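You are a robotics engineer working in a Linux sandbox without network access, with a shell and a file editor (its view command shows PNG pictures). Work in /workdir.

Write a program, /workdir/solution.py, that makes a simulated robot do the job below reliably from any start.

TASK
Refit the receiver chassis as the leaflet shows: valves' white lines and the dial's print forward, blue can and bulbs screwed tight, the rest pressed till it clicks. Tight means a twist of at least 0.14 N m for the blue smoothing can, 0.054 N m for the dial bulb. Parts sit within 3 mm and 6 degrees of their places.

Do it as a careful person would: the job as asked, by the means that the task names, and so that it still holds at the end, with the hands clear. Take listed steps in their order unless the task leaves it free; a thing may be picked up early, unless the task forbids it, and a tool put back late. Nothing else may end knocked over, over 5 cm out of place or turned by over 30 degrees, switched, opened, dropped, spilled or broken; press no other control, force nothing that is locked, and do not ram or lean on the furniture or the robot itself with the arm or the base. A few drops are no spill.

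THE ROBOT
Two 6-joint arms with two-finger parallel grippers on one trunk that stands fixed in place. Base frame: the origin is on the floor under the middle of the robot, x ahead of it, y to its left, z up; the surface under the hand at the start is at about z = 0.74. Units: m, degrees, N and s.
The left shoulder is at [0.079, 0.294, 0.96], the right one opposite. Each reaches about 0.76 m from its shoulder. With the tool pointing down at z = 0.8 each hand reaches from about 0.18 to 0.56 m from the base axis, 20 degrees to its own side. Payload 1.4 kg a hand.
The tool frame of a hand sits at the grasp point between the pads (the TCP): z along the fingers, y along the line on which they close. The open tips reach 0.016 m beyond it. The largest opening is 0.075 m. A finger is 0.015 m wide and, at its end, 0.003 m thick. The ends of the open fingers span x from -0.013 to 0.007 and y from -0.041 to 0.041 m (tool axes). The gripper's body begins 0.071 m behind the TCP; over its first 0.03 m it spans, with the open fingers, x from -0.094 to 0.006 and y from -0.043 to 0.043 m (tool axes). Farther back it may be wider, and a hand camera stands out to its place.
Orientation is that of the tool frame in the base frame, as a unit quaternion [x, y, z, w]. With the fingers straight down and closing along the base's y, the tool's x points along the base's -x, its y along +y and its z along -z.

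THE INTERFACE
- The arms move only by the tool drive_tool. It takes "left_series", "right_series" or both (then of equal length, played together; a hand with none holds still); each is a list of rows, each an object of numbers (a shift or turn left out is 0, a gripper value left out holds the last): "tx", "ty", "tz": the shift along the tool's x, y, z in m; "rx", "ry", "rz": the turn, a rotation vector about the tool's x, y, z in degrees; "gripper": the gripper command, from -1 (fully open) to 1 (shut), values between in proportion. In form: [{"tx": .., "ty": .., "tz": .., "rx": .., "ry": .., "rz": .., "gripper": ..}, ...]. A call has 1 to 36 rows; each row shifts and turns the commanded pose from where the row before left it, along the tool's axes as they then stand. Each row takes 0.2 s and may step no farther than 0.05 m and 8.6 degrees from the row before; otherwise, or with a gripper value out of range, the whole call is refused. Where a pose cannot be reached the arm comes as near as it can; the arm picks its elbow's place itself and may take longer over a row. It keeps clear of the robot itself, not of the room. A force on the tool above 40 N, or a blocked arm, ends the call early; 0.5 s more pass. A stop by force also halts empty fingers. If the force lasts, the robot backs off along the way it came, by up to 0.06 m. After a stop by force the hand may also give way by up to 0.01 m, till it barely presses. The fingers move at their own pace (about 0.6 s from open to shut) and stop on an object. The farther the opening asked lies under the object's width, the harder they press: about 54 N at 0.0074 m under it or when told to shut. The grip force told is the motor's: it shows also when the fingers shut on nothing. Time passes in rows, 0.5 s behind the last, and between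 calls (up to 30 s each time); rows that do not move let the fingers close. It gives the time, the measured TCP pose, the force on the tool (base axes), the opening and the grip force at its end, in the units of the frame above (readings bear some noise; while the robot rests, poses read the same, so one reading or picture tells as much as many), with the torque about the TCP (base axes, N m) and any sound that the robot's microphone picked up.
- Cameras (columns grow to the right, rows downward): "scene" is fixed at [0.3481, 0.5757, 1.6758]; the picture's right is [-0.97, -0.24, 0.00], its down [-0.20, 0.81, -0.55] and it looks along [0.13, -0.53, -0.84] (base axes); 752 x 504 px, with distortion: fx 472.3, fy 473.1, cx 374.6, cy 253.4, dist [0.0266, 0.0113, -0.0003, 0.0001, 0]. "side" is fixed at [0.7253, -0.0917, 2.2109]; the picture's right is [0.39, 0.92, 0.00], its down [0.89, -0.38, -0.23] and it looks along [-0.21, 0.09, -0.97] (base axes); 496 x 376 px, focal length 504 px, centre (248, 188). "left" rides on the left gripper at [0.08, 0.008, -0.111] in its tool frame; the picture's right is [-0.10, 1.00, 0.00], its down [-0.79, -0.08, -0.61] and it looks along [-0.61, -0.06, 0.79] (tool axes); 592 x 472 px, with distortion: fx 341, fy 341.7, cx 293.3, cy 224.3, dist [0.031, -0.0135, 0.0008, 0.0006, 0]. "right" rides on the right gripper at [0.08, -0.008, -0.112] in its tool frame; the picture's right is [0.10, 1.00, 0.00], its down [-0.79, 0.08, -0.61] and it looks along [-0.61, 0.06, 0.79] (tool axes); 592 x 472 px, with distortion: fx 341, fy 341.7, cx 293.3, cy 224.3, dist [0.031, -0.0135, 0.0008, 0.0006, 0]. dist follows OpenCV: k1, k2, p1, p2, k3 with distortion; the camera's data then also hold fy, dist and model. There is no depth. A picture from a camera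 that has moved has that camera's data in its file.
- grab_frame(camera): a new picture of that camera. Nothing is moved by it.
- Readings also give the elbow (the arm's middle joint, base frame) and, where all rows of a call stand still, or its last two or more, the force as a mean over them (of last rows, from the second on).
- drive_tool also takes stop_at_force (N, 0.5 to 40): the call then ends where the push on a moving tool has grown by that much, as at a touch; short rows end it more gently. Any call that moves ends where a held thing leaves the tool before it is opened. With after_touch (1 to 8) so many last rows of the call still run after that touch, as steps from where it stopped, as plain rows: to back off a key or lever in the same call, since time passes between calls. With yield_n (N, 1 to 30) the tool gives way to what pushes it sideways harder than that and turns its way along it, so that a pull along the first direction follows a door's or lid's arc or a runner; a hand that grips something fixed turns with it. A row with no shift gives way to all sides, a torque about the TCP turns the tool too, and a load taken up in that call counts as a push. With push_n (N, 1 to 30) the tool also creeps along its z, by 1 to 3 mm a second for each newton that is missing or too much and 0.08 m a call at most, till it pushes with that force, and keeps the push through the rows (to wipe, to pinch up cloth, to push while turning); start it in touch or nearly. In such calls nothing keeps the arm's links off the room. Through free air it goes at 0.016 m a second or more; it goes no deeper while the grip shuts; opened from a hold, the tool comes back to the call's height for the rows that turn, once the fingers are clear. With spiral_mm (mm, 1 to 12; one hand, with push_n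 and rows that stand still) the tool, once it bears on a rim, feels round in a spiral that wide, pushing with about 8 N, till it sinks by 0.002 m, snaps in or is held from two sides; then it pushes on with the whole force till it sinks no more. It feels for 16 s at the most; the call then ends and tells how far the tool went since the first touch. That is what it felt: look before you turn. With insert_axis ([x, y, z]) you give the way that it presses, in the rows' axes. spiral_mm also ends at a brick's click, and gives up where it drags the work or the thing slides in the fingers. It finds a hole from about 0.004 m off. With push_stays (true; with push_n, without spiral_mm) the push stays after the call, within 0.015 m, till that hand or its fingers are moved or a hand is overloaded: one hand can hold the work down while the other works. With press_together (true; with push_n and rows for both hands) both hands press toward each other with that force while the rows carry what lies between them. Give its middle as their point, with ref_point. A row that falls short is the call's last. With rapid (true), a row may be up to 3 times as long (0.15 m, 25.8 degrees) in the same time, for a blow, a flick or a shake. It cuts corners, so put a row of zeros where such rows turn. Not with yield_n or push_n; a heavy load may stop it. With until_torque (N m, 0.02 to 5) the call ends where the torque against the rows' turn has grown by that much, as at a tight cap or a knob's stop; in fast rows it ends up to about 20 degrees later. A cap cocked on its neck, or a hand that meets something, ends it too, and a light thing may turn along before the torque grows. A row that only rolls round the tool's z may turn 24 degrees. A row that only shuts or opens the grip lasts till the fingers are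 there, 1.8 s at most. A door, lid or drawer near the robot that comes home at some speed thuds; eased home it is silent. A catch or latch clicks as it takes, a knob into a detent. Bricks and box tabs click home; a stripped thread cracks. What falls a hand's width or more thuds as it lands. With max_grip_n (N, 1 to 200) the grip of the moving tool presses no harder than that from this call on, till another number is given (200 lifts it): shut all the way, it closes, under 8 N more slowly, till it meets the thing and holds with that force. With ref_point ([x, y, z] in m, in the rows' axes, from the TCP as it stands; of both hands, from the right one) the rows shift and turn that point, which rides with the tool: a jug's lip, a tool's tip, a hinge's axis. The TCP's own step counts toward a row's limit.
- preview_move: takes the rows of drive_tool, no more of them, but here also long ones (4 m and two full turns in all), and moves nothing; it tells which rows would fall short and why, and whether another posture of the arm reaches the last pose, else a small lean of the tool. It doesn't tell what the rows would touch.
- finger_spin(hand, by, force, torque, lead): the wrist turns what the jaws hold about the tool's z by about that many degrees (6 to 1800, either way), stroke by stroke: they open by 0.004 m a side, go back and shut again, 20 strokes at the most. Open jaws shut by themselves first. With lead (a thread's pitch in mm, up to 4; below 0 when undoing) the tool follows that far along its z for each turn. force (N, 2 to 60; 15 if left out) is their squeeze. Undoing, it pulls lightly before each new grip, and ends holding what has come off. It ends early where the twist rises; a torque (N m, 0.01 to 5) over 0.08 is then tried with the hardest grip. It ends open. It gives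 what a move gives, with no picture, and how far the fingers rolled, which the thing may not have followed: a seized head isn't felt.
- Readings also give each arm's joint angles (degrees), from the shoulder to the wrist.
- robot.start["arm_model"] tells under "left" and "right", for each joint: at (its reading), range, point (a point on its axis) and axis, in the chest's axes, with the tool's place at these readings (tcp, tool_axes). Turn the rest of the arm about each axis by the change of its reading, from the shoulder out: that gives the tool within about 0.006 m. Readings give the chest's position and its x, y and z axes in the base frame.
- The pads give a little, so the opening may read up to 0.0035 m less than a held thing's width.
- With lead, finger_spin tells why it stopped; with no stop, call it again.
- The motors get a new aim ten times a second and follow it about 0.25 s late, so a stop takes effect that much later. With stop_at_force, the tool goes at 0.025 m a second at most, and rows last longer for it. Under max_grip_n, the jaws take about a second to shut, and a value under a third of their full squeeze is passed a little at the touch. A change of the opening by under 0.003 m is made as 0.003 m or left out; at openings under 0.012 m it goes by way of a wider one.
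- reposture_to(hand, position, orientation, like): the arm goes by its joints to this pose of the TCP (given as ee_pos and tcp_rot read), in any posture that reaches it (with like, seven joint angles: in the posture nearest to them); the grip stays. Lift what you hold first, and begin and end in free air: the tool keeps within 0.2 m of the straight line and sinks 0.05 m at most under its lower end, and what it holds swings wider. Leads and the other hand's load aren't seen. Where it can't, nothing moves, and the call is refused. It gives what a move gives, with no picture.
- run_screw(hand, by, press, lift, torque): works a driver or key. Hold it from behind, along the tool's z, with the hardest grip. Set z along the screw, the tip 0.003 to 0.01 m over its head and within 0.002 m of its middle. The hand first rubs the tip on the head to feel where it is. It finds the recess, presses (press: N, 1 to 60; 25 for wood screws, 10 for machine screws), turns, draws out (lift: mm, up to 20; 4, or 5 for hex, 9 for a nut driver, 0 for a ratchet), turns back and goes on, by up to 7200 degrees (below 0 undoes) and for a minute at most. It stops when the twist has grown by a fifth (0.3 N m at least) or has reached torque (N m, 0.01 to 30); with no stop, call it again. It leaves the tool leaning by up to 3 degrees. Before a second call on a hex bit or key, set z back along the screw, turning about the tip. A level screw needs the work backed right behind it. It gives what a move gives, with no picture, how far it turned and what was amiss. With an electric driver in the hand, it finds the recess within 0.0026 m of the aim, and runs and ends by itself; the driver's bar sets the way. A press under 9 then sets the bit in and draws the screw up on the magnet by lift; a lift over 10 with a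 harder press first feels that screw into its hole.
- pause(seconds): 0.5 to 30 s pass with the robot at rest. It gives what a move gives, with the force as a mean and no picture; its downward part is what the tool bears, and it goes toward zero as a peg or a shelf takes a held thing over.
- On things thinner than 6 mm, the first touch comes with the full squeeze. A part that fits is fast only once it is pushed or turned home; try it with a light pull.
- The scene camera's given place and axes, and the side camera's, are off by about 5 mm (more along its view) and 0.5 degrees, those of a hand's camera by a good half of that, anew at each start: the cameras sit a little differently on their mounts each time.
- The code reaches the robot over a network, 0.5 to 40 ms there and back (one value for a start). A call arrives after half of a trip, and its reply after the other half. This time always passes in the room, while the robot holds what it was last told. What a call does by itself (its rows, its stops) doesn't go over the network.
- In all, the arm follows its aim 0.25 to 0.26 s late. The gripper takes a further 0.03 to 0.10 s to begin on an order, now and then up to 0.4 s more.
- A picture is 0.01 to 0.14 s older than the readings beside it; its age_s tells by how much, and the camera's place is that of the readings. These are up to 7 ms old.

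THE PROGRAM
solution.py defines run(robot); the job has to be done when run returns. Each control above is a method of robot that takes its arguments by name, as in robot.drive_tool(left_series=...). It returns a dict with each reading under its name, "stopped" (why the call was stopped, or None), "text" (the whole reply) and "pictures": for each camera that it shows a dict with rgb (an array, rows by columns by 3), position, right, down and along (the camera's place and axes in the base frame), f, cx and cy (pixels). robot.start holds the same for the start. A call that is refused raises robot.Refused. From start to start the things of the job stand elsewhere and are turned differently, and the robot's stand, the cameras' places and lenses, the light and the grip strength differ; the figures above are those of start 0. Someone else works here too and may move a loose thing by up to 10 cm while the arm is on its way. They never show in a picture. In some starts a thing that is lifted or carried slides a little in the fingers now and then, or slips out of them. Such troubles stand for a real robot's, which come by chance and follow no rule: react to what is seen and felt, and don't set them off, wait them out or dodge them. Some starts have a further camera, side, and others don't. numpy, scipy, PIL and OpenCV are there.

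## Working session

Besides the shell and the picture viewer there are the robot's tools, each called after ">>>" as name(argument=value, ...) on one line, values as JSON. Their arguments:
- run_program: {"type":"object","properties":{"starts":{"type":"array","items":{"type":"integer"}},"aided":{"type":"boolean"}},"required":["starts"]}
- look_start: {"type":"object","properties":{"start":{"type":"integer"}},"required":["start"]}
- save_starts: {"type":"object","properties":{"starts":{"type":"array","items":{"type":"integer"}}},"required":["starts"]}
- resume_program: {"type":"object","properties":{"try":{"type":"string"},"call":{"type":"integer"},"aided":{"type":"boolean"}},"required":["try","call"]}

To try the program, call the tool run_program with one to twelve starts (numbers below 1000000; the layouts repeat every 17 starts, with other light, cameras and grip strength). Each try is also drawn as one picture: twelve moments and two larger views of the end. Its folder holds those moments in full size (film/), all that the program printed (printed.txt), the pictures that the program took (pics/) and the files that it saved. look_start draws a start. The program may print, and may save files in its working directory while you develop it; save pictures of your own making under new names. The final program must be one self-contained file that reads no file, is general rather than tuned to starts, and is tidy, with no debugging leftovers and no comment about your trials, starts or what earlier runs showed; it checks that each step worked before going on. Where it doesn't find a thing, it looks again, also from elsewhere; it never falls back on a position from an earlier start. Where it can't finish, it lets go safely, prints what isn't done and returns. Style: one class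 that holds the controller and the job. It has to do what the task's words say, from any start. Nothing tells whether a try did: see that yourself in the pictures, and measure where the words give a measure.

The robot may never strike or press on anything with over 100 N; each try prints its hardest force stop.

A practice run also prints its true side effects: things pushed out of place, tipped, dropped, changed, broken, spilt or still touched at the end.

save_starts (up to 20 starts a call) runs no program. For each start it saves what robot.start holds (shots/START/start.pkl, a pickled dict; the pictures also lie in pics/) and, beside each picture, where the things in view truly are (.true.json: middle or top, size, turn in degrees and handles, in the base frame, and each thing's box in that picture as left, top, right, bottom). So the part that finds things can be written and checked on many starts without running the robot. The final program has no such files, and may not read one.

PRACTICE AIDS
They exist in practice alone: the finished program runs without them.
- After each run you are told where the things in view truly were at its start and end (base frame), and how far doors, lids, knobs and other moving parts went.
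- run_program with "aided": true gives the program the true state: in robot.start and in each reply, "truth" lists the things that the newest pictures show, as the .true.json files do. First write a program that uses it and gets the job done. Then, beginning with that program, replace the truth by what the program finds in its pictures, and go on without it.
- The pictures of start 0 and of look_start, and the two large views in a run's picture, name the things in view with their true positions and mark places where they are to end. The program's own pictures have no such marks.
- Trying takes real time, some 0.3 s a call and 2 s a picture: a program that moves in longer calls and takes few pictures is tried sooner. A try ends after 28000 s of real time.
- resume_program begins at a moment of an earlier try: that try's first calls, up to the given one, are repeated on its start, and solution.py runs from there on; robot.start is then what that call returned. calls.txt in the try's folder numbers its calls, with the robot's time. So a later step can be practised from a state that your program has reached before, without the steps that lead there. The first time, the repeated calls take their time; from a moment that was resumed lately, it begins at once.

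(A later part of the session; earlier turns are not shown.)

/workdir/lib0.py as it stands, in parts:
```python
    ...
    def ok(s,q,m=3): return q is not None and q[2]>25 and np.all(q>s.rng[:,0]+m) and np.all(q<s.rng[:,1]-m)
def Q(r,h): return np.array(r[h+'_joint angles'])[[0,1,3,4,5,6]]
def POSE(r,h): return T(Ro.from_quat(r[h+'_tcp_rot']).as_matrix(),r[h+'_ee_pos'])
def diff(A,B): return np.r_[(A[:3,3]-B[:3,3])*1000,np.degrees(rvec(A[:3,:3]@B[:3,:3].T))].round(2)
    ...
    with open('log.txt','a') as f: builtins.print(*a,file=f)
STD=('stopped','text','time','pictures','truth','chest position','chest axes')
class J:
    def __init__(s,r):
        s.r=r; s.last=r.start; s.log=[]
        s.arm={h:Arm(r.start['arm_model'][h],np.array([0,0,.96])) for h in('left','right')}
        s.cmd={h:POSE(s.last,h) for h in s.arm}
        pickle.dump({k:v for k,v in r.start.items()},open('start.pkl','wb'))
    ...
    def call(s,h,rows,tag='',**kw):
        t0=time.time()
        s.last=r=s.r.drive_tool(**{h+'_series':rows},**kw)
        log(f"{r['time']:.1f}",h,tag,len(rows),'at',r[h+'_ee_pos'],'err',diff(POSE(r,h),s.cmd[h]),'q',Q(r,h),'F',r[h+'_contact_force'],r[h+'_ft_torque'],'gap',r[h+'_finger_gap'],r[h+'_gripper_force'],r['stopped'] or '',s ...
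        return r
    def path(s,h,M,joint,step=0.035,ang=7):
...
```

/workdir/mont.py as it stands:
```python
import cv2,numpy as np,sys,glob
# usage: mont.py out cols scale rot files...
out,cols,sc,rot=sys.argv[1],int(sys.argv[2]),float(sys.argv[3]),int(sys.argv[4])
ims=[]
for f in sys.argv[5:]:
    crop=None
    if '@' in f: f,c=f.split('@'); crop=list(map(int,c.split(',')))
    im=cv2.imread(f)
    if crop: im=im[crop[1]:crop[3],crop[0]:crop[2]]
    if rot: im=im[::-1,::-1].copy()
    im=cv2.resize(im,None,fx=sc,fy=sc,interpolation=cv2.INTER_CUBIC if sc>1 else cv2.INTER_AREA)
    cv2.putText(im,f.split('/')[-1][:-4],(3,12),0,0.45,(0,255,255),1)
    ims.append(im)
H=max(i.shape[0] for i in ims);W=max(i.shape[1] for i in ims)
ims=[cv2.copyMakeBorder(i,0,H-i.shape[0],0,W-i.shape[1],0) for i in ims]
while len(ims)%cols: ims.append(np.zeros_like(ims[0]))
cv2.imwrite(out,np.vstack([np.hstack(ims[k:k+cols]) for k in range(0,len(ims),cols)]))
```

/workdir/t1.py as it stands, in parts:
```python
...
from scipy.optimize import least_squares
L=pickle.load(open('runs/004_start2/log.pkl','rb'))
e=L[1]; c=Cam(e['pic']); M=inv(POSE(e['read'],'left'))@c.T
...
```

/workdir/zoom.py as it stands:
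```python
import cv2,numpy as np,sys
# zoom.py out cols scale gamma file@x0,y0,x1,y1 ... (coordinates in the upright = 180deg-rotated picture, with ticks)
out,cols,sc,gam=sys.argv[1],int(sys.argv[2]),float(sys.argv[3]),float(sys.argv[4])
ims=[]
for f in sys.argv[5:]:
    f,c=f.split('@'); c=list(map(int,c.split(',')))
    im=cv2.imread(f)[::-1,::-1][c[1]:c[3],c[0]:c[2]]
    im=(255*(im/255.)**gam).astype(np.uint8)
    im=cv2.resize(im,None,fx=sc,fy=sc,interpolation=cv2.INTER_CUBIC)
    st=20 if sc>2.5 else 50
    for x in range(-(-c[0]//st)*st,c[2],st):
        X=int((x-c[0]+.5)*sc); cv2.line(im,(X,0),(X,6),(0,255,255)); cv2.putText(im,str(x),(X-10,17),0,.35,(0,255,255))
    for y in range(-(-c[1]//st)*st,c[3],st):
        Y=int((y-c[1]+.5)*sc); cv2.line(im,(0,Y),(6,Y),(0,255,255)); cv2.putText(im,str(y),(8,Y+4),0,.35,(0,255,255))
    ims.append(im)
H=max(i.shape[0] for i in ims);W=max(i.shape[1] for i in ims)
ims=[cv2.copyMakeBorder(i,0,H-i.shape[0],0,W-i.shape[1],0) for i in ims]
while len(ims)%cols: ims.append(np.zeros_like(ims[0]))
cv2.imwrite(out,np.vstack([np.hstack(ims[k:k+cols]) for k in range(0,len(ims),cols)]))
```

```bash
mkdir -p /workdir/src; cd /workdir; cat > src/a_geom.py <<'E'
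import itertools
from types import SimpleNamespace as Data

import cv2
import numpy as np
from scipy.spatial import ConvexHull
from scipy.spatial.transform import Rotation

MM = 0.001
DEG = np.pi / 180
UP = np.array([0.0, 0.0, 1.0])
HANDS = ("left", "right")


# ---------------------------------------------------------------- rigid frames

def rot(vector):
    return cv2.Rodrigues(np.asarray(vector, float))[0]


def rotvec(matrix):
    return Rotation.from_matrix(matrix).as_rotvec()


def frame(rotation=None, origin=(0, 0, 0)):
    out = np.eye(4)
    if rotation is not None:
        out[:3, :3] = rotation
    out[:3, 3] = origin
    return out


def level(origin, yaw=0.0):
    """An upright frame, turned by yaw degrees."""
    return frame(rot(UP * yaw * DEG), origin)


def inv(pose):
    return frame(pose[:3, :3].T, -pose[:3, :3].T @ pose[:3, 3])


def carry(pose, points):
    return np.asarray(points) @ pose[:3, :3].T + pose[:3, 3]


def nudge(six):
    """The frame of a shift and a rotation vector."""
    return frame(rot(six[3:]), six[:3])


def as_six(pose):
    return np.r_[pose[:3, 3], rotvec(pose[:3, :3])]


def shifted(pose, by):
    return frame(pose[:3, :3], pose[:3, 3] + by)


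def yaw_of(pose):
    return np.arctan2(pose[1, 0], pose[0, 0]) / DEG


def tilt_of(pose):
    return np.arccos(np.clip(pose[2, 2], -1, 1)) / DEG


def wrap(degrees):
    return (degrees + 180) % 360 - 180


def length(vectors):
    return np.linalg.norm(vectors, axis=-1)


def unit(vectors):
    return vectors / (length(vectors)[..., None] + 1e-12)


# ---------------------------------------------------------------- solids
# A shape is a list of solids. Each solid carries points along its edges, one
# row each: place, tangent, the two faces' normals, crease flag, edge length.

def edge_rows(points, tangents, first, second, crease, step):
    columns = [np.broadcast_to(c, points.shape) for c in (points, tangents, first, second)]
    return np.hstack(columns + [np.tile([float(crease), step], (len(points), 1))])


def lathe(colour, profile, at=(0, 0, 0), trust=1.0):
    """An upright turned solid. The profile (mm) runs (radius, height) from the
    bottom up the outside; a third entry changes the colour from there on."""
    at = np.array(at) * MM
    rz = np.array([p[:2] for p in profile], float) * MM
    colours = []
    for point in profile[:-1]:
        colour = point[2] if len(point) > 2 else colour
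        colours.append(colour)
    run = np.diff(rz, axis=0)
    normal = unit(run[:, ::-1] * [1, -1])
    rows = []
    for i, (radius, height) in enumerate(rz):
        if radius < 0.5 * MM:
            continue
        a, b = max(i - 1, 0), min(i, len(run) - 1)
        count = int(2 * np.pi * radius / MM) + 4
        angle = np.arange(count) * 2 * np.pi / count
        out = np.c_[np.cos(angle), np.sin(angle), 0 * angle]
        crease = a == b or normal[a] @ normal[b] < 0.55 or colours[a] != colours[b]
        rows.append(edge_rows(at + out * radius + UP * height, np.cross(UP, out),
                              out * normal[a, 0] + UP * normal[a, 1],
                              out * normal[b, 0] + UP * normal[b, 1],
                              crease, 2 * np.pi * radius / count))
    middle = (rz[:, 1].min() + rz[:, 1].max()) / 2
    return Data(planes=None, at=at, rz=rz[:-1], run=run, normal=normal, trust=trust,
                colours=np.array(colours, float), edges=np.vstack(rows),
                centre=at + UP * middle, reach=length(rz - [0, middle]).max())


def hull(colour, corners, trust=1.0):
    """The convex solid over the corners (mm)."""
    corners = np.array(list(corners), float) * MM
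    mesh = ConvexHull(corners)
    rows = []
    for a, neighbours in enumerate(mesh.neighbors):
        for k, b in enumerate(neighbours):
            first, second = mesh.equations[a, :3], mesh.equations[b, :3]
            if b < a or first @ second > 0.99999:
                continue
            p, q = corners[np.sort(np.delete(mesh.simplices[a], k))]
            count = int(length(q - p) / MM) + 1
            points = p + np.outer((np.arange(count) + 0.5) / count, q - p)
            rows.append(edge_rows(points, unit(q - p), first, second, first @ second < 0.55,
                                  length(q - p) / count))
    centre = (corners.min(0) + corners.max(0)) / 2
    return Data(planes=np.unique(mesh.equations.round(8), axis=0), trust=trust,
                colours=np.array([colour], float), edges=np.vstack(rows),
                centre=centre, reach=length(corners - centre).max())


def block(colour, xs, ys, zs, at=(0, 0, 0), trust=1.0):
    return hull(colour, np.array(list(itertools.product(xs, ys, zs))) + at, trust)


def hit_solid(solid, eye, rays):
    """Where unit rays meet a solid: distance, surface normal and colour."""
    if solid.planes is not None:
        normals = solid.planes[:, :3]
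        slope = rays @ normals.T
        t = -(normals @ eye + solid.planes[:, 3]) / np.where(slope == 0, 1e-12, slope)
        entry = np.where(slope < 0, t, -np.inf)
        near, far = entry.max(1), np.where(slope >= 0, t, np.inf).min(1)
        return (np.where((near < far) & (near > 0), near, np.inf), normals[entry.argmax(1)],
                np.repeat(solid.colours, len(rays), 0))
    o = eye - solid.at
    nr, nz = solid.normal.T
    dx, dy, dz = rays.T[:, :, None]
    rest = (solid.normal * solid.rz).sum(1) - nz * o[2]
    a = nr ** 2 * (dx ** 2 + dy ** 2) - (nz * dz) ** 2 + 1e-15
    b = nr ** 2 * (o[0] * dx + o[1] * dy) + rest * nz * dz
    root = np.sqrt(np.maximum(b * b - a * (nr ** 2 * (o[0] ** 2 + o[1] ** 2) - rest ** 2), 0))
    t = np.stack([(-b - root) / a, (-b + root) / a])
    r = np.hypot(o[0] + t * dx, o[1] + t * dy) - solid.rz[:, 0]
    z = o[2] + t * dz - solid.rz[:, 1]
    along = (r * solid.run[:, 0] + z * solid.run[:, 1]) / (solid.run ** 2).sum(1)
    on = (np.abs(r * nr + z * nz) < 1e-6) & (along >= 0) & (along <= 1) & (t > 0)
    t = np.where(on, t, np.inf).min(0)
    face, t = t.argmin(1), t.min(1)
    out = unit((o + np.minimum(t, 9)[:, None] * rays) * [1, 1, 0])
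    return t, out * nr[face, None] + UP * nz[face, None], solid.colours[face]


def cast(scene, rays):
    """Trace unit rays through a scene {name: (shape, pose in the camera)}: for
    each the distance, the shaded colour and the number of the thing met."""
    depth, owner = np.full(len(rays), np.inf), np.full(len(rays), -1)
    colour = np.tile(np.array(BACKDROP, float), (len(rays), 1))
    for number, (shape, pose) in enumerate(scene.values()):
        eye, local = inv(pose)[:3, 3], rays @ pose[:3, :3]
        for solid in shape:
            to = solid.centre - eye
            near = np.flatnonzero(np.maximum(local @ to, 0) ** 2 > to @ to - solid.reach ** 2)
            if len(near):
                t, normal, paint = hit_solid(solid, eye, local[near])
                front = t < depth[near]
                near = near[front]
                depth[near], owner[near] = t[front], number
                colour[near] = paint[front] * (0.72 + 0.28 * normal[front, 2:])
    return depth, colour, owner


def contour(solid, eye):
    """The creases and silhouette of a solid that face the eye: place, tangent, length."""
    rows = solid.edges
    view = eye - rows[:, :3]
    first, second = (view * rows[:, 6:9]).sum(1) > 0, (view * rows[:, 9:12]).sum(1) > 0
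    found = [rows[(first != second) | (first & (rows[:, 12] > 0))][:, [0, 1, 2, 3, 4, 5, 13]]]
    if solid.planes is None:
        o = eye - solid.at
        for (r, z), (dr, dz) in zip(solid.rz, solid.run):
            cosine = (r + dr / dz * (o[2] - z)) / np.hypot(o[0], o[1]) if dz > 1e-5 else 2
            if abs(cosine) < 1:
                count = int(np.hypot(dr, dz) / MM) + 1
                along = (np.arange(count)[:, None] + 0.5) / count
                for angle in np.arctan2(o[1], o[0]) + np.arccos(cosine) * np.array([-1, 1]):
                    out = np.array([np.cos(angle), np.sin(angle), 0])
                    run = out * dr + UP * dz
                    found.append(np.c_[solid.at + out * r + UP * z + along * run,
                                       np.tile(np.r_[unit(run), length(run) / count], (count, 1))])
    return np.vstack(found)


# ---------------------------------------------------------------- pictures

def make_view(picture):
    """A picture with its lens, its given place and its colour gradients."""
    u, _, v = np.linalg.svd(np.array([picture["right"], picture["down"], picture["along"]]).T)
    image = cv2.GaussianBlur(np.asarray(picture["rgb"], np.float32), (0, 0), 0.7)
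    slope = [cv2.Sobel(image, cv2.CV_32F, *order, scale=0.125) for order in ((1, 0), (0, 1))]
    size = np.sqrt((slope[0] ** 2 + slope[1] ** 2).sum(2))
    return Data(image=image, slope=slope, size=size, grain=1.0 + 1.5 * float(np.median(size)),
                pose=frame(u @ v, picture["position"]),
                focal=np.array([picture["f"], picture.get("fy", picture["f"])]),
                centre=np.array([picture["cx"], picture["cy"]]),
                dist=np.array(picture.get("dist", np.zeros(5)), float))


def project(view, points):
    depth = np.maximum(points[..., 2], 1e-3)
    x, y = np.clip(points[..., 0] / depth, -1.5, 1.5), np.clip(points[..., 1] / depth, -1.5, 1.5)
    k1, k2, p1, p2 = view.dist[:4]
    r = x * x + y * y
    k = 1 + k1 * r + k2 * r * r
    bent = [x * k + 2 * p1 * x * y + p2 * (r + 2 * x * x), y * k + p1 * (r + 2 * y * y) + 2 * p2 * x * y]
    return np.stack(bent, -1) * view.focal + view.centre


def rays_of(view, pixels):
    flat = ((np.asarray(pixels, float) - view.centre) / view.focal).reshape(-1, 1, 2)
    flat = cv2.undistortPoints(flat, np.eye(3), view.dist).reshape(-1, 2)
    return unit(np.c_[flat, np.ones(len(flat))])


def in_picture(view, pixels, margin=3):
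    return ((pixels > margin) & (pixels < np.array(view.size.shape[::-1]) - 1 - margin)).all(-1)


def sample(image, pixels):
    return cv2.remap(image, pixels.astype(np.float32), None, cv2.INTER_LINEAR)


def expected_edges(view, scene, name, spacing):
    """The edge points of one thing that the camera should see, about spacing
    pixels apart, with their normals and the change of colour across them."""
    shape, pose = scene[name]
    eye = inv(pose)[:3, 3]
    rows = [contour(solid, eye) for solid in shape]
    solid = np.repeat(np.arange(len(shape)), [len(r) for r in rows])
    trust, rows = np.array([s.trust for s in shape])[solid], np.vstack(rows)
    points = carry(pose, rows[:, :3])
    pixels = project(view, points)
    run = project(view, carry(pose, rows[:, :3] + rows[:, 3:6] * rows[:, 6:])) - pixels
    walked = np.cumsum(length(run) * trust * (in_picture(view, pixels) & (points[:, 2] > 0.02)))
    keep = np.flatnonzero(np.diff(walked // spacing, prepend=0))
    if not len(keep):
        return None
    pixels, normals = pixels[keep], unit(run[keep, ::-1] * [1, -1])
    sides = rays_of(view, np.r_[pixels - 0.8 * normals, pixels + 0.8 * normals])
    depth, colour, owner = (np.array(np.split(a, 2)) for a in cast(scene, sides))
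    away = length(points[keep])
    step = colour[1] - colour[0]
    seen = ((depth.min(0) > 0.98 * away) & (owner == list(scene).index(name)).any(0)
            & (length(step) > 12))
    if not seen.any():
        return None
    return Data(points=rows[keep[seen], :3], pixels=pixels[seen], normals=normals[seen],
                step=unit(step[seen]), weight=np.minimum(length(step[seen]) / 70, 1),
                open=(owner < 0).any(0)[seen], solid=solid[keep[seen]])


def edge_response(view, edges, pixels, strict=False):
    """How strongly the picture changes as expected at pixels (edge, trial, 2):
    the plain gradient, and its share of all change there (at most 1)."""
    across = sum(sample(view.slope[k], pixels) * edges.normals[:, None, k, None] for k in (0, 1))
    plain = (across * edges.step[:, None]).sum(2)
    if not strict:
        plain = np.where(edges.open[:, None], length(across), plain)
    return plain, plain / (sample(view.size, pixels) + view.grain)


def match_edges(view, edges, pixels, reach):
    """Seek each edge along its normal: the offset in pixels and how sure it is."""
    offsets = np.arange(-reach - 0.5, reach + 0.6, 0.5)
    plain, share = edge_response(view, edges, pixels[:, None] + offsets[:, None] * edges.normals[:, None])
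    before, here, after = plain[:, :-2], plain[:, 1:-1], plain[:, 2:]
    sure = np.where((here >= before) & (here > after) & (share[:, 1:-1] > 0.3), share[:, 1:-1], 0)
    best = (sure * np.exp(-0.5 * (offsets[1:-1] / reach) ** 2)).argmax(1)
    row = np.arange(len(best))
    low, high = plain[row, np.maximum(best - 1, 0)], plain[row, np.minimum(best + 3, len(offsets) - 1)]
    fine = np.clip(0.5 * (high - low) / np.maximum(2 * here[row, best] - low - high, 1e-6), -0.5, 0.5)
    return offsets[best + 1] + fine, sure[row, best]


BACKDROP = (175, 155, 125)
E
P=runs/003_start2/my; python zoom.py v/a.png 3 3.2 0.7 $P/024.png@200,240,400,440 $P/026.png@180,200,400,400 $P/026.png@20,240,220,440  $P/056.png@200,220,400,400 $P/019.png@0,220,200,400 $P/019.png@370,200,580,380
```

```text
(no output)
```

View /workdir/v/a.png

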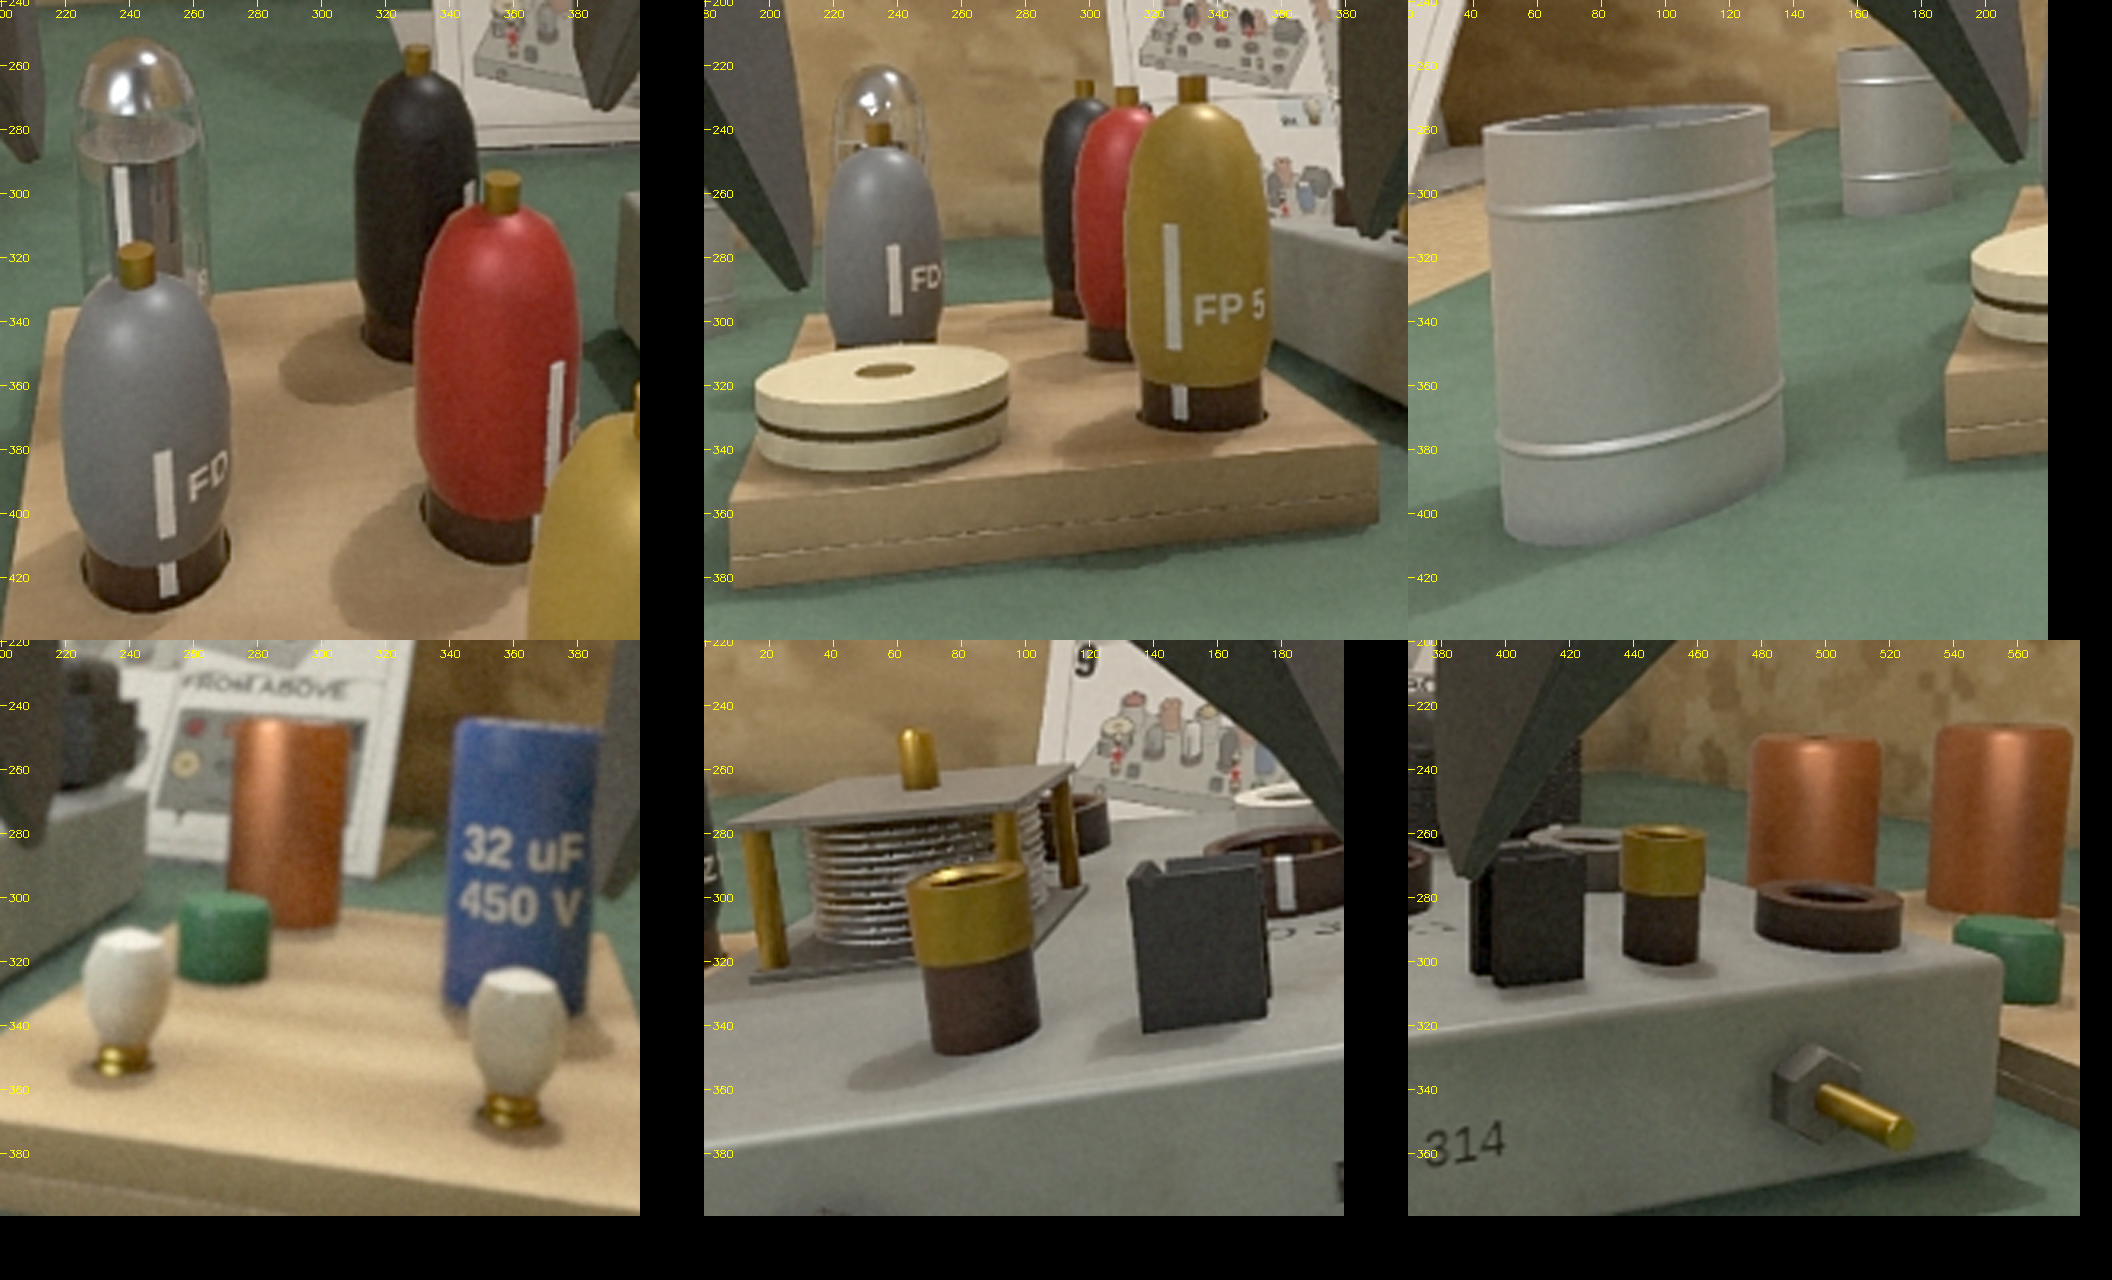

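```bash
cd /workdir; cat > pmodel.py <<'E'
# parametrised models for the offline fit
import sys; sys.path.insert(0,'/workdir/src')
from a_geom import *
STEEL,BROWN,IVORY,ZINC,BRASS,BLACK=(150,148,138),(50,26,18),(215,208,188),(95,88,78),(165,118,25),(32,31,29)
MAT,WOOD,COPPER,BLUE,GREEN,CREAM,TIN=(65,95,68),(175,132,88),(170,70,25),(35,58,135),(25,95,55),(225,200,150),(175,172,160)
P0=dict(hx=95,hy=162,H=38,bx=60,mx=-10,y_red=130,y_c1=65,y_gold=-2,y_c2=-68,y_grey=63,y_glass=-2,y_black=-66,y_blue=-132,x_c=59,x_blue=-10,
 vR=17,vr=13,vz=49.5,vf=39,cR=16,cr=10,cz=46,bR=15,br=8.5,bz=46,x_plug=-73,y_plug=-144,pR=14,pr=8,pz=46,x_bulb=-71,y_bulb=103,uR=8,ur=5.5,uz=63,um=52,uR0=7.5,
 x_clip=-73,k_x=6.5,k_y0=63,k_y1=79,k_z=61,k_s=2.5,x_cap=-10,y_cap=130,g_x=22,g_y=22,g_z=66,s_r=3,s_z=78,t_x0=36,t_x1=84,t_y0=-158,t_y1=-104,t_z=72,t_i=4,kn_y=116,kn_z=19,
 TX=90,TY=55,TZ=18,TX2=90,TY2=55,px=64,py=33,
 v_r0=12.3,v_z0=22,v_r1=14.3,v_z1=28,v_r2=15.5,v_f2=.55,v_r3=14,v_d3=20,v_r4=9,v_d4=10,v_r5=4,v_d5=7,v_rc=3.2,
 sR=19.6,sr=17.2,cuR=17,blR=16,grR=11,dR=25,dz0=12,b_r0=4.6,b_z0=15,b_r1=7.5,b_z1=23,b_r2=5.2,b_z2=30,
 st_x=12,st_y=45,st_z=20,d_y=75,d_h=56,fr_y=71.5,fr_z=3.5,d_red=0,
 f_x=2.7,f_z=14,f_tx=-9.5,f_tz=16.5,f_t=1.8,f_ky=6.4,f_kz=-10.3,f_oy=23.2,f_oz=-51,f_ex=-24.7,f_ez=-4.8,f_gx=-57,f_in=0)
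def ring(c,x,y,R,r,z,H,floor=None,fc=None):
    pr=[(R,H),(R,z),(r,z),(r,floor or H)]
    if floor: pr.append((0,floor))
    return lathe(c,pr,(x,y,0))
def models(p):
    p=Data(**p); H=p.H; M={}
    s=[block(STEEL,(-p.hx,p.hx),(-p.hy,p.hy),(0,H),trust=.5)]
    for x,y in((p.bx,p.y_red),(p.bx,p.y_gold),(p.mx,p.y_grey),(p.mx,p.y_glass),(p.mx,p.y_black)): s.append(ring(BROWN,x,y,p.vR,p.vr,p.vz,H,p.vf))
    for y in(p.y_c1,p.y_c2): s.append(ring(IVORY,p.x_c,y,p.cR,p.cr,p.cz,H))
    s.append(ring(ZINC,p.x_blue,p.y_blue,p.bR,p.br,p.bz,H)); s.append(ring(BROWN,p.x_plug,p.y_plug,p.pR,p.pr,p.pz,H))
    for k in(1,-1):
        s.append(lathe(BROWN,[(p.uR0,H),(p.uR0,p.um,BRASS),(p.uR,p.um),(p.uR,p.uz),(p.ur,p.uz,BROWN),(p.ur,p.um),(0,p.um)],(p.x_bulb,k*p.y_bulb,0)))
        for j in(1,-1): s.append(block(BLACK,(j*p.k_s,j*p.k_x),(k*p.k_y0,k*p.k_y1),(H,p.k_z),(p.x_clip,0,0)))
    at=(p.x_cap,p.y_cap,0)
    s+=[block((125,112,95),(-p.g_x,p.g_x),(-p.g_y,p.g_y),(p.g_z-1.5,p.g_z),at),block((80,75,65),(-p.g_x,p.g_x),(-p.g_y,p.g_y),(H,H+1.5),at,trust=.3),lathe((70,65,60),[(17,H),(17,p.g_z-1.5)],at,trust=0),lathe(BRASS,[(p.s_r,p.g_z),(p.s_r,p.s_z-1),(p.s_r-1,p.s_z),(0,p.s_z)],at)]
    s+=[block(BLACK,(p.t_x0,p.t_x1),(p.t_y0,p.t_y1),(H,p.t_z)),block(BLACK,(p.t_x0+p.t_i,p.t_x1-p.t_i),(p.t_y0+p.t_i,p.t_y1-p.t_i),(p.t_z,88),trust=0)]
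    M['chassis']=s
    M['trayL']=[block(WOOD,(-p.TX,p.TX),(-p.TY,p.TY),(0,p.TZ))]
    M['trayR']=[block(WOOD,(-p.TX2,p.TX2),(-p.TY2,p.TY2),(0,p.TZ))]
    for n,c,h in(('red',(185,28,22),82),('gold',(170,128,32),82),('grey',(118,116,114),74),('black',(28,25,23),86)):
        M[n]=[lathe(BROWN,[(0,0),(p.v_r0,0),(p.v_r0,p.v_z0,c),(p.v_r1,p.v_z1),(p.v_r2,p.v_z0+(h-p.v_d5-p.v_z0)*p.v_f2),(p.v_r3,h-p.v_d3),(p.v_r4,h-p.v_d4),(p.v_rc,h-p.v_d5,BRASS),(p.v_rc,h),(0,h)])]
    M['glass']=[lathe(BROWN,[(0,0),(p.v_r0,0),(p.v_r0,p.v_z0),(0,p.v_z0)]),lathe((130,120,105),[(p.v_r0,p.v_z0),(p.v_r1,p.v_z1),(p.v_r2,60),(p.v_r3,79),(p.v_r4,89),(0,92)],trust=0)]
    M['drum']=[lathe(CREAM,[(0,p.dz0),(p.dR,p.dz0),(p.dR,24),(0,24)])]
    M['screen']=[lathe(TIN,[(p.sR,0),(p.sR,62),(p.sr,62,(100,98,90)),(p.sr,0)])]
    M['coil']=[lathe(COPPER,[(p.cuR,12),(p.cuR,64),(p.cuR-2,66),(0,66)])]
    M['blue']=[lathe(BLUE,[(p.blR,12),(p.blR,68.5),(p.blR-1.5,70),(13,70,IVORY),(0,70)])]
    M['plug']=[lathe(GREEN,[(p.grR,12),(p.grR,24),(p.grR-1,25),(0,25)])]
    M['bulb']=[lathe(BRASS,[(p.b_r0,0),(p.b_r0,p.b_z0,IVORY),(p.b_r1-.8,p.b_z1-3.5),(p.b_r1,p.b_z1),(p.b_r1-.5,p.b_z1+3.5),(p.b_r2,p.b_z2),(0,31)])]
    M['stand']=[block(WOOD,(-p.st_x,p.st_x),(-p.st_y,p.st_y),(0,p.st_z))]
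    M['dial']=[block((22,20,16),(-2,2),(-p.d_y,p.d_y),(0,p.d_h))]
    for k in(1,-1):
        F=(45,43,40)
        M[f'finger{k}']=[hull(F,np.array([(p.f_x,0,p.f_z),(p.f_tx,0,p.f_tz),(p.f_x,p.f_t,p.f_z),(p.f_tx,p.f_t,p.f_tz),(p.f_x,0,p.f_kz),(p.f_x,p.f_ky,p.f_kz),(p.f_ex,0,p.f_ez),(p.f_ex,4,p.f_ez)])*[1,k,1]+[0,k*p.f_in,0]),
         hull(F,np.array([(p.f_x,0,p.f_kz),(p.f_x,p.f_ky,p.f_kz),(p.f_ex,0,p.f_ez),(p.f_ex,4,p.f_ez),(p.f_x,p.f_oy,p.f_oz),(p.f_gx,0,p.f_oz),(p.f_gx,20,p.f_oz),(p.f_x,0,p.f_oz)])*[1,k,1]+[0,k*p.f_in,0]),
         block(F,(-70,4),(-k*1,k*25),(-70,-50),trust=0)]
    return M
E
cat > src/c_track.py <<'E'
    # ------------------------------------------------------------ belief
    # Things, hands and cameras form a tree of frames. One Kalman filter holds
    # the error of every frame against its parent and the arms' joint errors.

    def add(self, name, parent, local, shape=(), spread=(0,) * 6):
        """Enter a frame, or enter it anew, with a spread in mm and degrees."""
        if name in self.nodes:
            slot = self.nodes[name].slot
            self.cov[slot] = self.cov[:, slot] = 0
        else:
            slot = self.new_slot(6)
        self.nodes[name] = Data(parent=parent, local=local, shape=shape, slot=slot)
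        self.loosen(name, spread)

    def new_slot(self, size):
        self.cov = np.pad(self.cov, (0, size))
        return slice(len(self.cov) - size, len(self.cov))

    def loosen(self, name, spread):
        slot = self.nodes[name].slot
        self.cov[slot, slot] += np.diag((np.array(spread) * np.repeat([MM, DEG], 3)) ** 2)

    def pose(self, name, change=None):
        """Where a frame is in the room, optionally under a change of the belief."""
        if name is None:
            return np.eye(4)
        if name in HANDS:
            arm = self.arms[name]
            return self.true_tool(name, arm.read, arm.joints, 0 if change is None else change[arm.slot])
        node = self.nodes[name]
        pose = self.pose(node.parent, change) @ node.local
        return pose if change is None else pose @ nudge(change[node.slot])

    def twist(self, name):
        """How a frame moves in the room for each entry of the belief."""
        out = np.zeros((6, len(self.cov)))
        if name in HANDS:
            arm = self.arms[name]
            _, axes, points = chain(arm, arm.joints)
            out[:, arm.slot] = np.hstack([np.cross(points, axes), axes]).T @ joint_terms(arm, arm.joints)
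        elif name is not None:
            node, pose = self.nodes[name], self.pose(name)
            turn = pose[:3, :3]
            out = self.twist(node.parent)
            out[:, node.slot] = np.block([[turn, np.cross(pose[:3, 3], turn.T).T], [0 * turn, turn]])
        return out

    def true_tool(self, hand, read, joints, change=0):
        """Where the tool truly is when the motors read this pose."""
        arm = self.arms[hand]
        error = joint_terms(arm, joints) @ (arm.errors + change) / DEG
        return chain(arm, joints + error)[0] @ inv(chain(arm, joints)[0]) @ read

    def adopt(self, fit):
        for node in self.nodes.values():
            node.local = node.local @ nudge(fit.change[node.slot])
        for arm in self.arms.values():
            arm.errors = arm.errors + fit.change[arm.slot]
        self.cov = (fit.cov + fit.cov.T) / 2

    # ------------------------------------------------------------ fitting shapes to pictures

    def scene_for(self, view, change=None):
        camera = inv(self.pose(view.camera, change))
        return {name: (node.shape, camera @ self.pose(name, change))
                for name, node in self.nodes.items() if len(node.shape)}

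    def edges_of(self, view, names, change=None, spacing=4):
        scene = self.scene_for(view, change)
        found = {name: expected_edges(view, scene, name, spacing) for name in names}
        found = {name: edges for name, edges in found.items() if edges}
        if sum(len(edges.points) for edges in found.values()) < 10:
            return None
        keys = vars(next(iter(found.values())))
        edges = Data(**{key: np.concatenate([vars(e)[key] for e in found.values()]) for key in keys})
        edges.thing = np.repeat(np.arange(len(found)), [len(e.points) for e in found.values()])
        edges.names = list(found)
        edges.twists = [self.twist(name) - self.twist(view.camera) for name in found]
        return edges

    def placed(self, view, edges, change):
        """The edge points in the camera, and how they move there with the belief."""
        camera = inv(self.pose(view.camera, change))
        points = np.zeros_like(edges.points)
        moves = np.zeros(points.shape + (len(self.cov),))
        for k, (name, twist) in enumerate(zip(edges.names, edges.twists)):
            own = edges.thing == k
            room = carry(self.pose(name, change), edges.points[own])
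            lever = np.cross(np.eye(3)[:, None], room).transpose(1, 2, 0)
            points[own], moves[own] = carry(camera, room), camera[:3, :3] @ (twist[:3] + lever @ twist[3:])
        return points, moves

    def guesses(self, view, edges, count):
        """Try a grid over what the belief leaves open; the best separate changes."""
        points, moves = self.placed(view, edges, None)
        values, vectors = np.linalg.eigh(self.cov)
        root = vectors * np.sqrt(np.maximum(values, 0))
        flow = (lens_slope(view, points) @ moves @ root).reshape(-1, len(root))
        power, modes = np.linalg.eigh(flow.T @ flow / len(points))
        size, modes = np.sqrt(np.maximum(power[::-1][:4], 1e-9)), root @ modes[:, ::-1][:, :4]
        step = 2.0
        while np.prod(2 * (3.2 * size // step) + 1) > 40000:
            step *= 1.1
        axes = [np.arange(-(3.2 * s // step), 3.2 * s // step + 1) * step for s in size]
        grid = np.stack(np.meshgrid(*axes), -1).reshape(-1, 4)
        grid = grid[length(grid / size) < 4]
        pick = np.unique(np.linspace(0, len(points) - 1, 160).astype(int))
        few = Data(normals=edges.normals[pick].astype(np.float32), step=edges.step[pick].astype(np.float32))
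        soft = softened(view, step / 2.5) if step > 2.5 else view
        shifts = (moves[pick] @ modes / size).transpose(0, 2, 1)
        score = []
        for part in np.array_split(grid, len(grid) // 2000 + 1):
            pixels = project(view, (points[pick, None] + part @ shifts).astype(np.float32))
            score.append(edges.weight[pick] @ edge_response(soft, few, pixels, strict=True)[1])
        score = np.concatenate(score) / edges.weight[pick].sum() - 0.003 * length(grid / size) ** 2
        best, floor = [], score.max() - 0.4 * abs(score.max())
        while len(best) < count and score.max() >= floor:
            top = grid[score.argmax()]
            best.append(modes @ (top / size))
            score[length(grid - top) < 2.6 * step] = -9
        return best

    def refine(self, view, edges, change, reaches):
        """Pull the edges onto the picture's, weighing that against the belief."""
        for reach in reaches:
            points, moves = self.placed(view, edges, change)
            offset, sure = match_edges(view, edges, project(view, points), reach)
            rows = (edges.normals[:, None] @ lens_slope(view, points) @ moves)[:, 0]
            wanted, left = offset + rows @ change, offset
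            for scale in (0.6 * reach, 0.4 * reach, 0.25 * reach):
                weight = sure * edges.weight / (1 + (left / scale) ** 2) ** 2
                weight = weight / (0.5 + weight.sum() / 120)
                known = rows.T * weight
                cov = np.linalg.solve(np.eye(len(self.cov)) + self.cov @ known @ rows, self.cov)
                change = cov @ known @ wanted
                left = wanted - rows @ change
        agree = sure * np.exp(-0.5 * left ** 2) * edges.weight
        each = {name: agree[edges.thing == k].sum() / edges.weight[edges.thing == k].sum()
                for k, name in enumerate(edges.names)}
        return Data(change=change, cov=cov, score=agree.sum() / edges.weight.sum(), each=each,
                    count=edges.weight.sum())

    def fit(self, view, names, tries=4, spacing=4):
        """The best fit of the named things to the picture; None if out of sight."""
        edges = self.edges_of(view, names, spacing=spacing)
        if edges is None:
            return None
        fits = [self.refine(view, edges, guess, (5, 3, 3)) for guess in self.guesses(view, edges, tries)]
        best = max(fits, key=lambda fit: fit.score)
        edges = self.edges_of(view, names, best.change, spacing * 0.75)
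        return self.refine(view, edges, best.change, (4, 3, 2.5)) if edges else None

E
python - <<'E'
s=open('/workdir/src/a_geom.py').read()
old=s[s.index('def make_view'):s.index('def project')]
new='''def make_view(picture, camera):
    """A picture with its lens, its given place and its colour gradients."""
    u, _, v = np.linalg.svd(np.array([picture["right"], picture["down"], picture["along"]]).T)
    return softened(Data(image=np.asarray(picture["rgb"], np.float32), camera=camera + " camera",
                         pose=frame(u @ v, picture["position"]),
                         focal=np.float32([picture["f"], picture.get("fy", picture["f"])]),
                         centre=np.float32([picture["cx"], picture["cy"]]),
                         dist=np.float32(picture.get("dist", np.zeros(5)))), 0.7)


def softened(view, blur):
    image = cv2.GaussianBlur(view.image, (0, 0), blur)
    slope = [cv2.Sobel(image, cv2.CV_32F, *order, scale=0.125) for order in ((1, 0), (0, 1))]
    size = np.sqrt((slope[0] ** 2 + slope[1] ** 2).sum(2))
    return Data(**{**vars(view), "image": image, "slope": slope, "size": size,
                   "grain": 1.0 + 1.5 * float(np.percentile(size[::3, ::3], 35))})


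'''
s=s.replace(old,new).replace('''def rays_of''','''def lens_slope(view, points):
    """How pixels move with their points: (point, 2, 3)."""
    here = project(view, points)
    return np.stack([project(view, points + step) - here for step in np.eye(3) * 1e-5], -1) / 1e-5


def rays_of''')
s+='''

# ---------------------------------------------------------------- arms

def make_arm(model, chest):
    real = [0, 1, 3, 4, 5, 6]
    u, _, v = np.linalg.svd(np.array(model["tool_axes"]).T)
    return Data(real=real, at=np.array(model["at"])[real], range=np.array(model["range"])[real],
                points=carry(chest, np.array(model["point"])[real]),
                axes=unit(np.array(model["axis"])[real]) @ chest[:3, :3].T,
                tool=chest @ frame(u @ v, model["tcp"]))


def chain(arm, joints):
    """The tool's pose, and each joint's axis and a point on it."""
    pose, axes, points = np.eye(4), [], []
    for axis, point, angle in zip(arm.axes, arm.points, (joints - arm.at) * DEG):
        axes.append(pose[:3, :3] @ axis)
        points.append(carry(pose, point))
        turn = rot(axis * angle)
        pose = pose @ frame(turn, point - turn @ point)
    return pose @ arm.tool, np.array(axes), np.array(points)


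def joint_terms(arm, joints):
    """Each joint's error is a fixed offset plus a sag under the weight beyond it."""
    tool, axes, points = chain(arm, joints)
    places = np.vstack([points[1:], carry(tool, (-0.044, 0, -0.09))])
    weights = np.outer([0, 1.2, 0.9, 0.4, 0.4, 0.6], -9.81 * UP)
    load = [np.cross(places[k:] - points[k], weights[k:]).sum(0) @ axes[k] for k in range(6)]
    return np.hstack([np.eye(6), np.diag(load)[:, 1:5]])
'''
open('/workdir/src/a_geom.py','w').write(s)
E
cat > off0.py <<'E'
import os; os.environ['OPENBLAS_NUM_THREADS']='1'
import pickle,time
from pmodel import *
np.set_printoptions(precision=3,suppress=True,linewidth=200)
exec('class Tr:\n'+open('/workdir/src/c_track.py').read())
def POSE(r,h): return frame(Rotation.from_quat(r[h+'_tcp_rot']).as_matrix(),r[h+'_ee_pos'])
def load(run):
    L=pickle.load(open(f'/workdir/runs/{run}/log.pkl','rb'))
    for i,e in enumerate(L): e['file']=f'/workdir/runs/{run}/my/{i:03d}.png'
    return L
def getview(e): return make_view(dict(e['pic'],rgb=cv2.imread(e['file'])[:,:,::-1]),e['cam'])
LEFT={'gold':(-1,-1),'red':(0,-1),'black':(1,-1),'drum':(-1,1),'grey':(0,1),'glass':(1,1)}
RIGHT={'bulb 1':(-1,-1),'blue':(0,-1),'coil 1':(1,-1),'bulb 2':(-1,1),'plug':(0,1),'coil 2':(1,1)}
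def world(st,p):
    t=Tr(); t.nodes={}; t.cov=np.zeros((0,0)); t.arms={}; M=models(p)
    t.add('mat',None,level((0,0,.74)),[block(MAT,(250,950),(-520,520),(-10,0),trust=0)])
    for h in HANDS:
        a=t.arms[h]=make_arm(st['arm_model'][h],level((0,0,.96))); a.slot=t.new_slot(10); a.errors=np.zeros(10)
        t.cov[a.slot,a.slot]=np.diag((np.array([1,1,1,2,2,2,.1,.15,.5,.5])*DEG)**2)
        a.read=POSE(st,h); a.joints=np.array(st[h+'_joint angles'])[a.real]
        t.add(h+' hand',h,np.eye(4),[block((45,43,40),(-94,7),(-62,62),(-110,-57),trust=0)])
        a.mount=inv(a.read)@make_view(st['pictures'][h],h).pose
        t.add(h+' camera',h+' hand',a.mount,(),(2.5,2.5,2.5,.3,.3,.3))
    S=(5,5,0,0,0,1)
    t.add('chassis',None,level((.528,-.003,.74),3)@level((.01,0,0)),M['chassis'],(.5,.5,0,0,0,.3))
    t.add('trayL',None,level((.542,.255,.74),1),M['trayL'],(.5,.5,0,0,0,.3))
    t.add('trayR',None,level((.4975,-.258,.74),-1),M['trayR'],(.5,.5,0,0,0,.3))
    for tr,d in(('trayL',LEFT),('trayR',RIGHT)):
        for n,(i,j) in d.items(): t.add(n,tr,level((.064*i,.033*j,.006)),M[n.split()[0]],(.3,.3,0,0,0,0))
    t.add('screen 1',None,level((.453,.362,.74)),M['screen'],(.5,.5,0,0,0,0));t.add('screen 2',None,level((.703,.371,.74)),M['screen'],(.5,.5,0,0,0,0))
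    t.add('stand',None,level((.461,-.401,.74),-64),M['stand'],(.5,.5,0,0,0,.5)); t.add('dial','stand',level((0,0,.006)),M['dial'],(.3,.3,0,0,1,0))
    t.M=M
    return t
def setup(t,e,v,wob=(2,2,2,.6,.6,.6)):
    h=e['cam']; a=t.arms[h]; a.read=v.pose@inv(a.mount); a.joints=np.array(e['read'][h+'_joint angles'])[a.real]
    o=HANDS[h=='left']; b=t.arms[o]; b.read=POSE(e['read'],o); b.joints=np.array(e['read'][o+'_joint angles'])[a.real]
    t.add(h+' hand',h,np.eye(4),t.nodes[h+' hand'].shape,wob)
    for k in(1,-1): t.add(f'finger{k} {h}',h+' hand',level((0,k*e['read'][h+'_finger_gap']/2,0)),t.M[f'finger{k}'])
def overlay(t,v,names=None,sc=2):
    im=cv2.resize((255*(v.image[:,:,::-1]/255)**.75).astype(np.uint8),None,fx=sc,fy=sc,interpolation=cv2.INTER_CUBIC)
    ed=t.edges_of(v,names or [n for n,x in t.nodes.items() if len(x.shape)],spacing=3)
    if ed:
        off,sure=match_edges(v,ed,ed.pixels,3)
        for p,o,s in zip(ed.pixels,off,sure):
            cv2.circle(im,tuple(np.round(((p+.5)*sc-.5)*16).astype(int)),14,(0,255,0) if s>0 and abs(o)<1 else (255,0,255),-1,cv2.LINE_AA,4)
    return im[::-1,::-1].copy() if 'left' in v.camera or 'right' in v.camera else im
E
cat > t2.py <<'E'
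from off0 import *
st=pickle.load(open('runs/004_start2/start.pkl','rb'))
p=pickle.load(open('params.pkl','rb')) if os.path.exists('params.pkl') else P0
t=world(st,{**P0,**p}); out=[]
L=[e for e in load('004_start2')+load('003_start2') if e['tag'] in('cal','view','fing')]
for i,e in enumerate(L):
    v=getview(e); setup(t,e,v); h=e['cam']; t0=time.time()
    f=t.fit(v,[f'finger{k} {h}' for k in(1,-1)]); t.adopt(f)
    g=t.fit(v,[n for n,x in t.nodes.items() if len(x.shape) and 'finger' not in n])
    if g.score>.3: t.adopt(g); out.append((e,t.pose(v.camera),t.nodes[v.camera].local))
    if i%8==0 or g.score<.3: print(i,h,round(f.score,2),round(g.score,2),int(g.count),as_six(t.nodes[h+' hand'].local)/np.repeat([MM,DEG],3),round(time.time()-t0,2))
    if i in(0,20,107,131): cv2.imwrite(f'v/o{i}.png',overlay(t,v))
for h in HANDS: print(t.arms[h].errors/DEG, as_six(inv(t.arms[h].mount)@t.nodes[h+' camera'].local)/np.repeat([MM,DEG],3))
pickle.dump(out,open('camposes.pkl','wb'))
E
python t2.py; python mont.py v/a.png 2 .75 0 v/o0.png v/o20.png v/o107.png v/o131.png
```

```text
0 left 0.64 0.39 1222 [ 1.199 -0.293  0.244 -0.073 -0.542 -0.124] 0.82
8 left 0.74 0.53 1020 [ 3.302  0.521 -2.735 -0.824 -0.219  0.018] 0.54
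16 left 0.72 0.47 913 [ 3.727 -1.316  0.498 -0.227  0.054  0.203] 0.38
24 left 0.75 0.46 1375 [ 2.501  0.608  0.38   0.231 -0.508  0.062] 0.57
32 left 0.78 0.49 769 [ 1.192  1.947  0.696 -0.343 -0.666  0.22 ] 0.48
40 left 0.74 0.45 1257 [-0.657  1.304 -0.21  -0.464 -0.239 -0.026] 0.56
48 right 0.73 0.35 1219 [-1.158 -0.206 -0.054  0.519  0.084 -0.157] 0.67
56 right 0.59 0.4 1153 [ 0.45   0.111 -0.452  0.179 -0.597  0.14 ] 0.59
64 right 0.79 0.48 957 [ 2.246 -2.174 -0.729  0.158 -0.264  0.056] 0.42
72 right 0.73 0.4 1143 [-1.153 -1.489  0.329 -0.153 -0.219 -0.002] 0.57
80 right 0.8 0.43 1032 [ 0.325 -1.342  1.835 -0.238 -0.446 -0.047] 0.56
88 right 0.78 0.4 956 [ 0.278 -1.509  4.337 -0.223 -0.516  0.342] 0.54
96 left 0.55 0.42 1145 [ 1.784 -1.832 -0.54  -0.106 -0.168  0.528] 0.58
104 left 0.67 0.43 832 [ 2.037 -1.88   4.665  0.046  0.266  0.049] 0.55
112 left 0.7 0.6 460 [-1.696 -3.041 -0.535  1.221 -0.291 -0.091] 0.4
120 right 0.73 0.44 1005 [ 1.887  0.374 -1.222  0.141 -0.375  0.001] 0.55
128 right 0.79 0.39 821 [ 2.066  0.518  3.774 -0.157 -0.101 -0.121] 0.52
136 right 0.66 0.44 501 [-0.583  3.344 -3.684 -0.482 -0.131  0.215] 0.35
[-1.029 -1.552  0.701 -0.907 -1.614  1.529  0.072  0.156  0.213  2.012] [-1.369 -1.041  0.371 -0.14   0.54  -0.05 ]
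[-0.263 -0.481  0.392 -0.352  0.237  0.875  0.031  0.105  0.11   1.55 ] [ 0.299  2.786  1.586 -0.461  0.261 -0.208]
```

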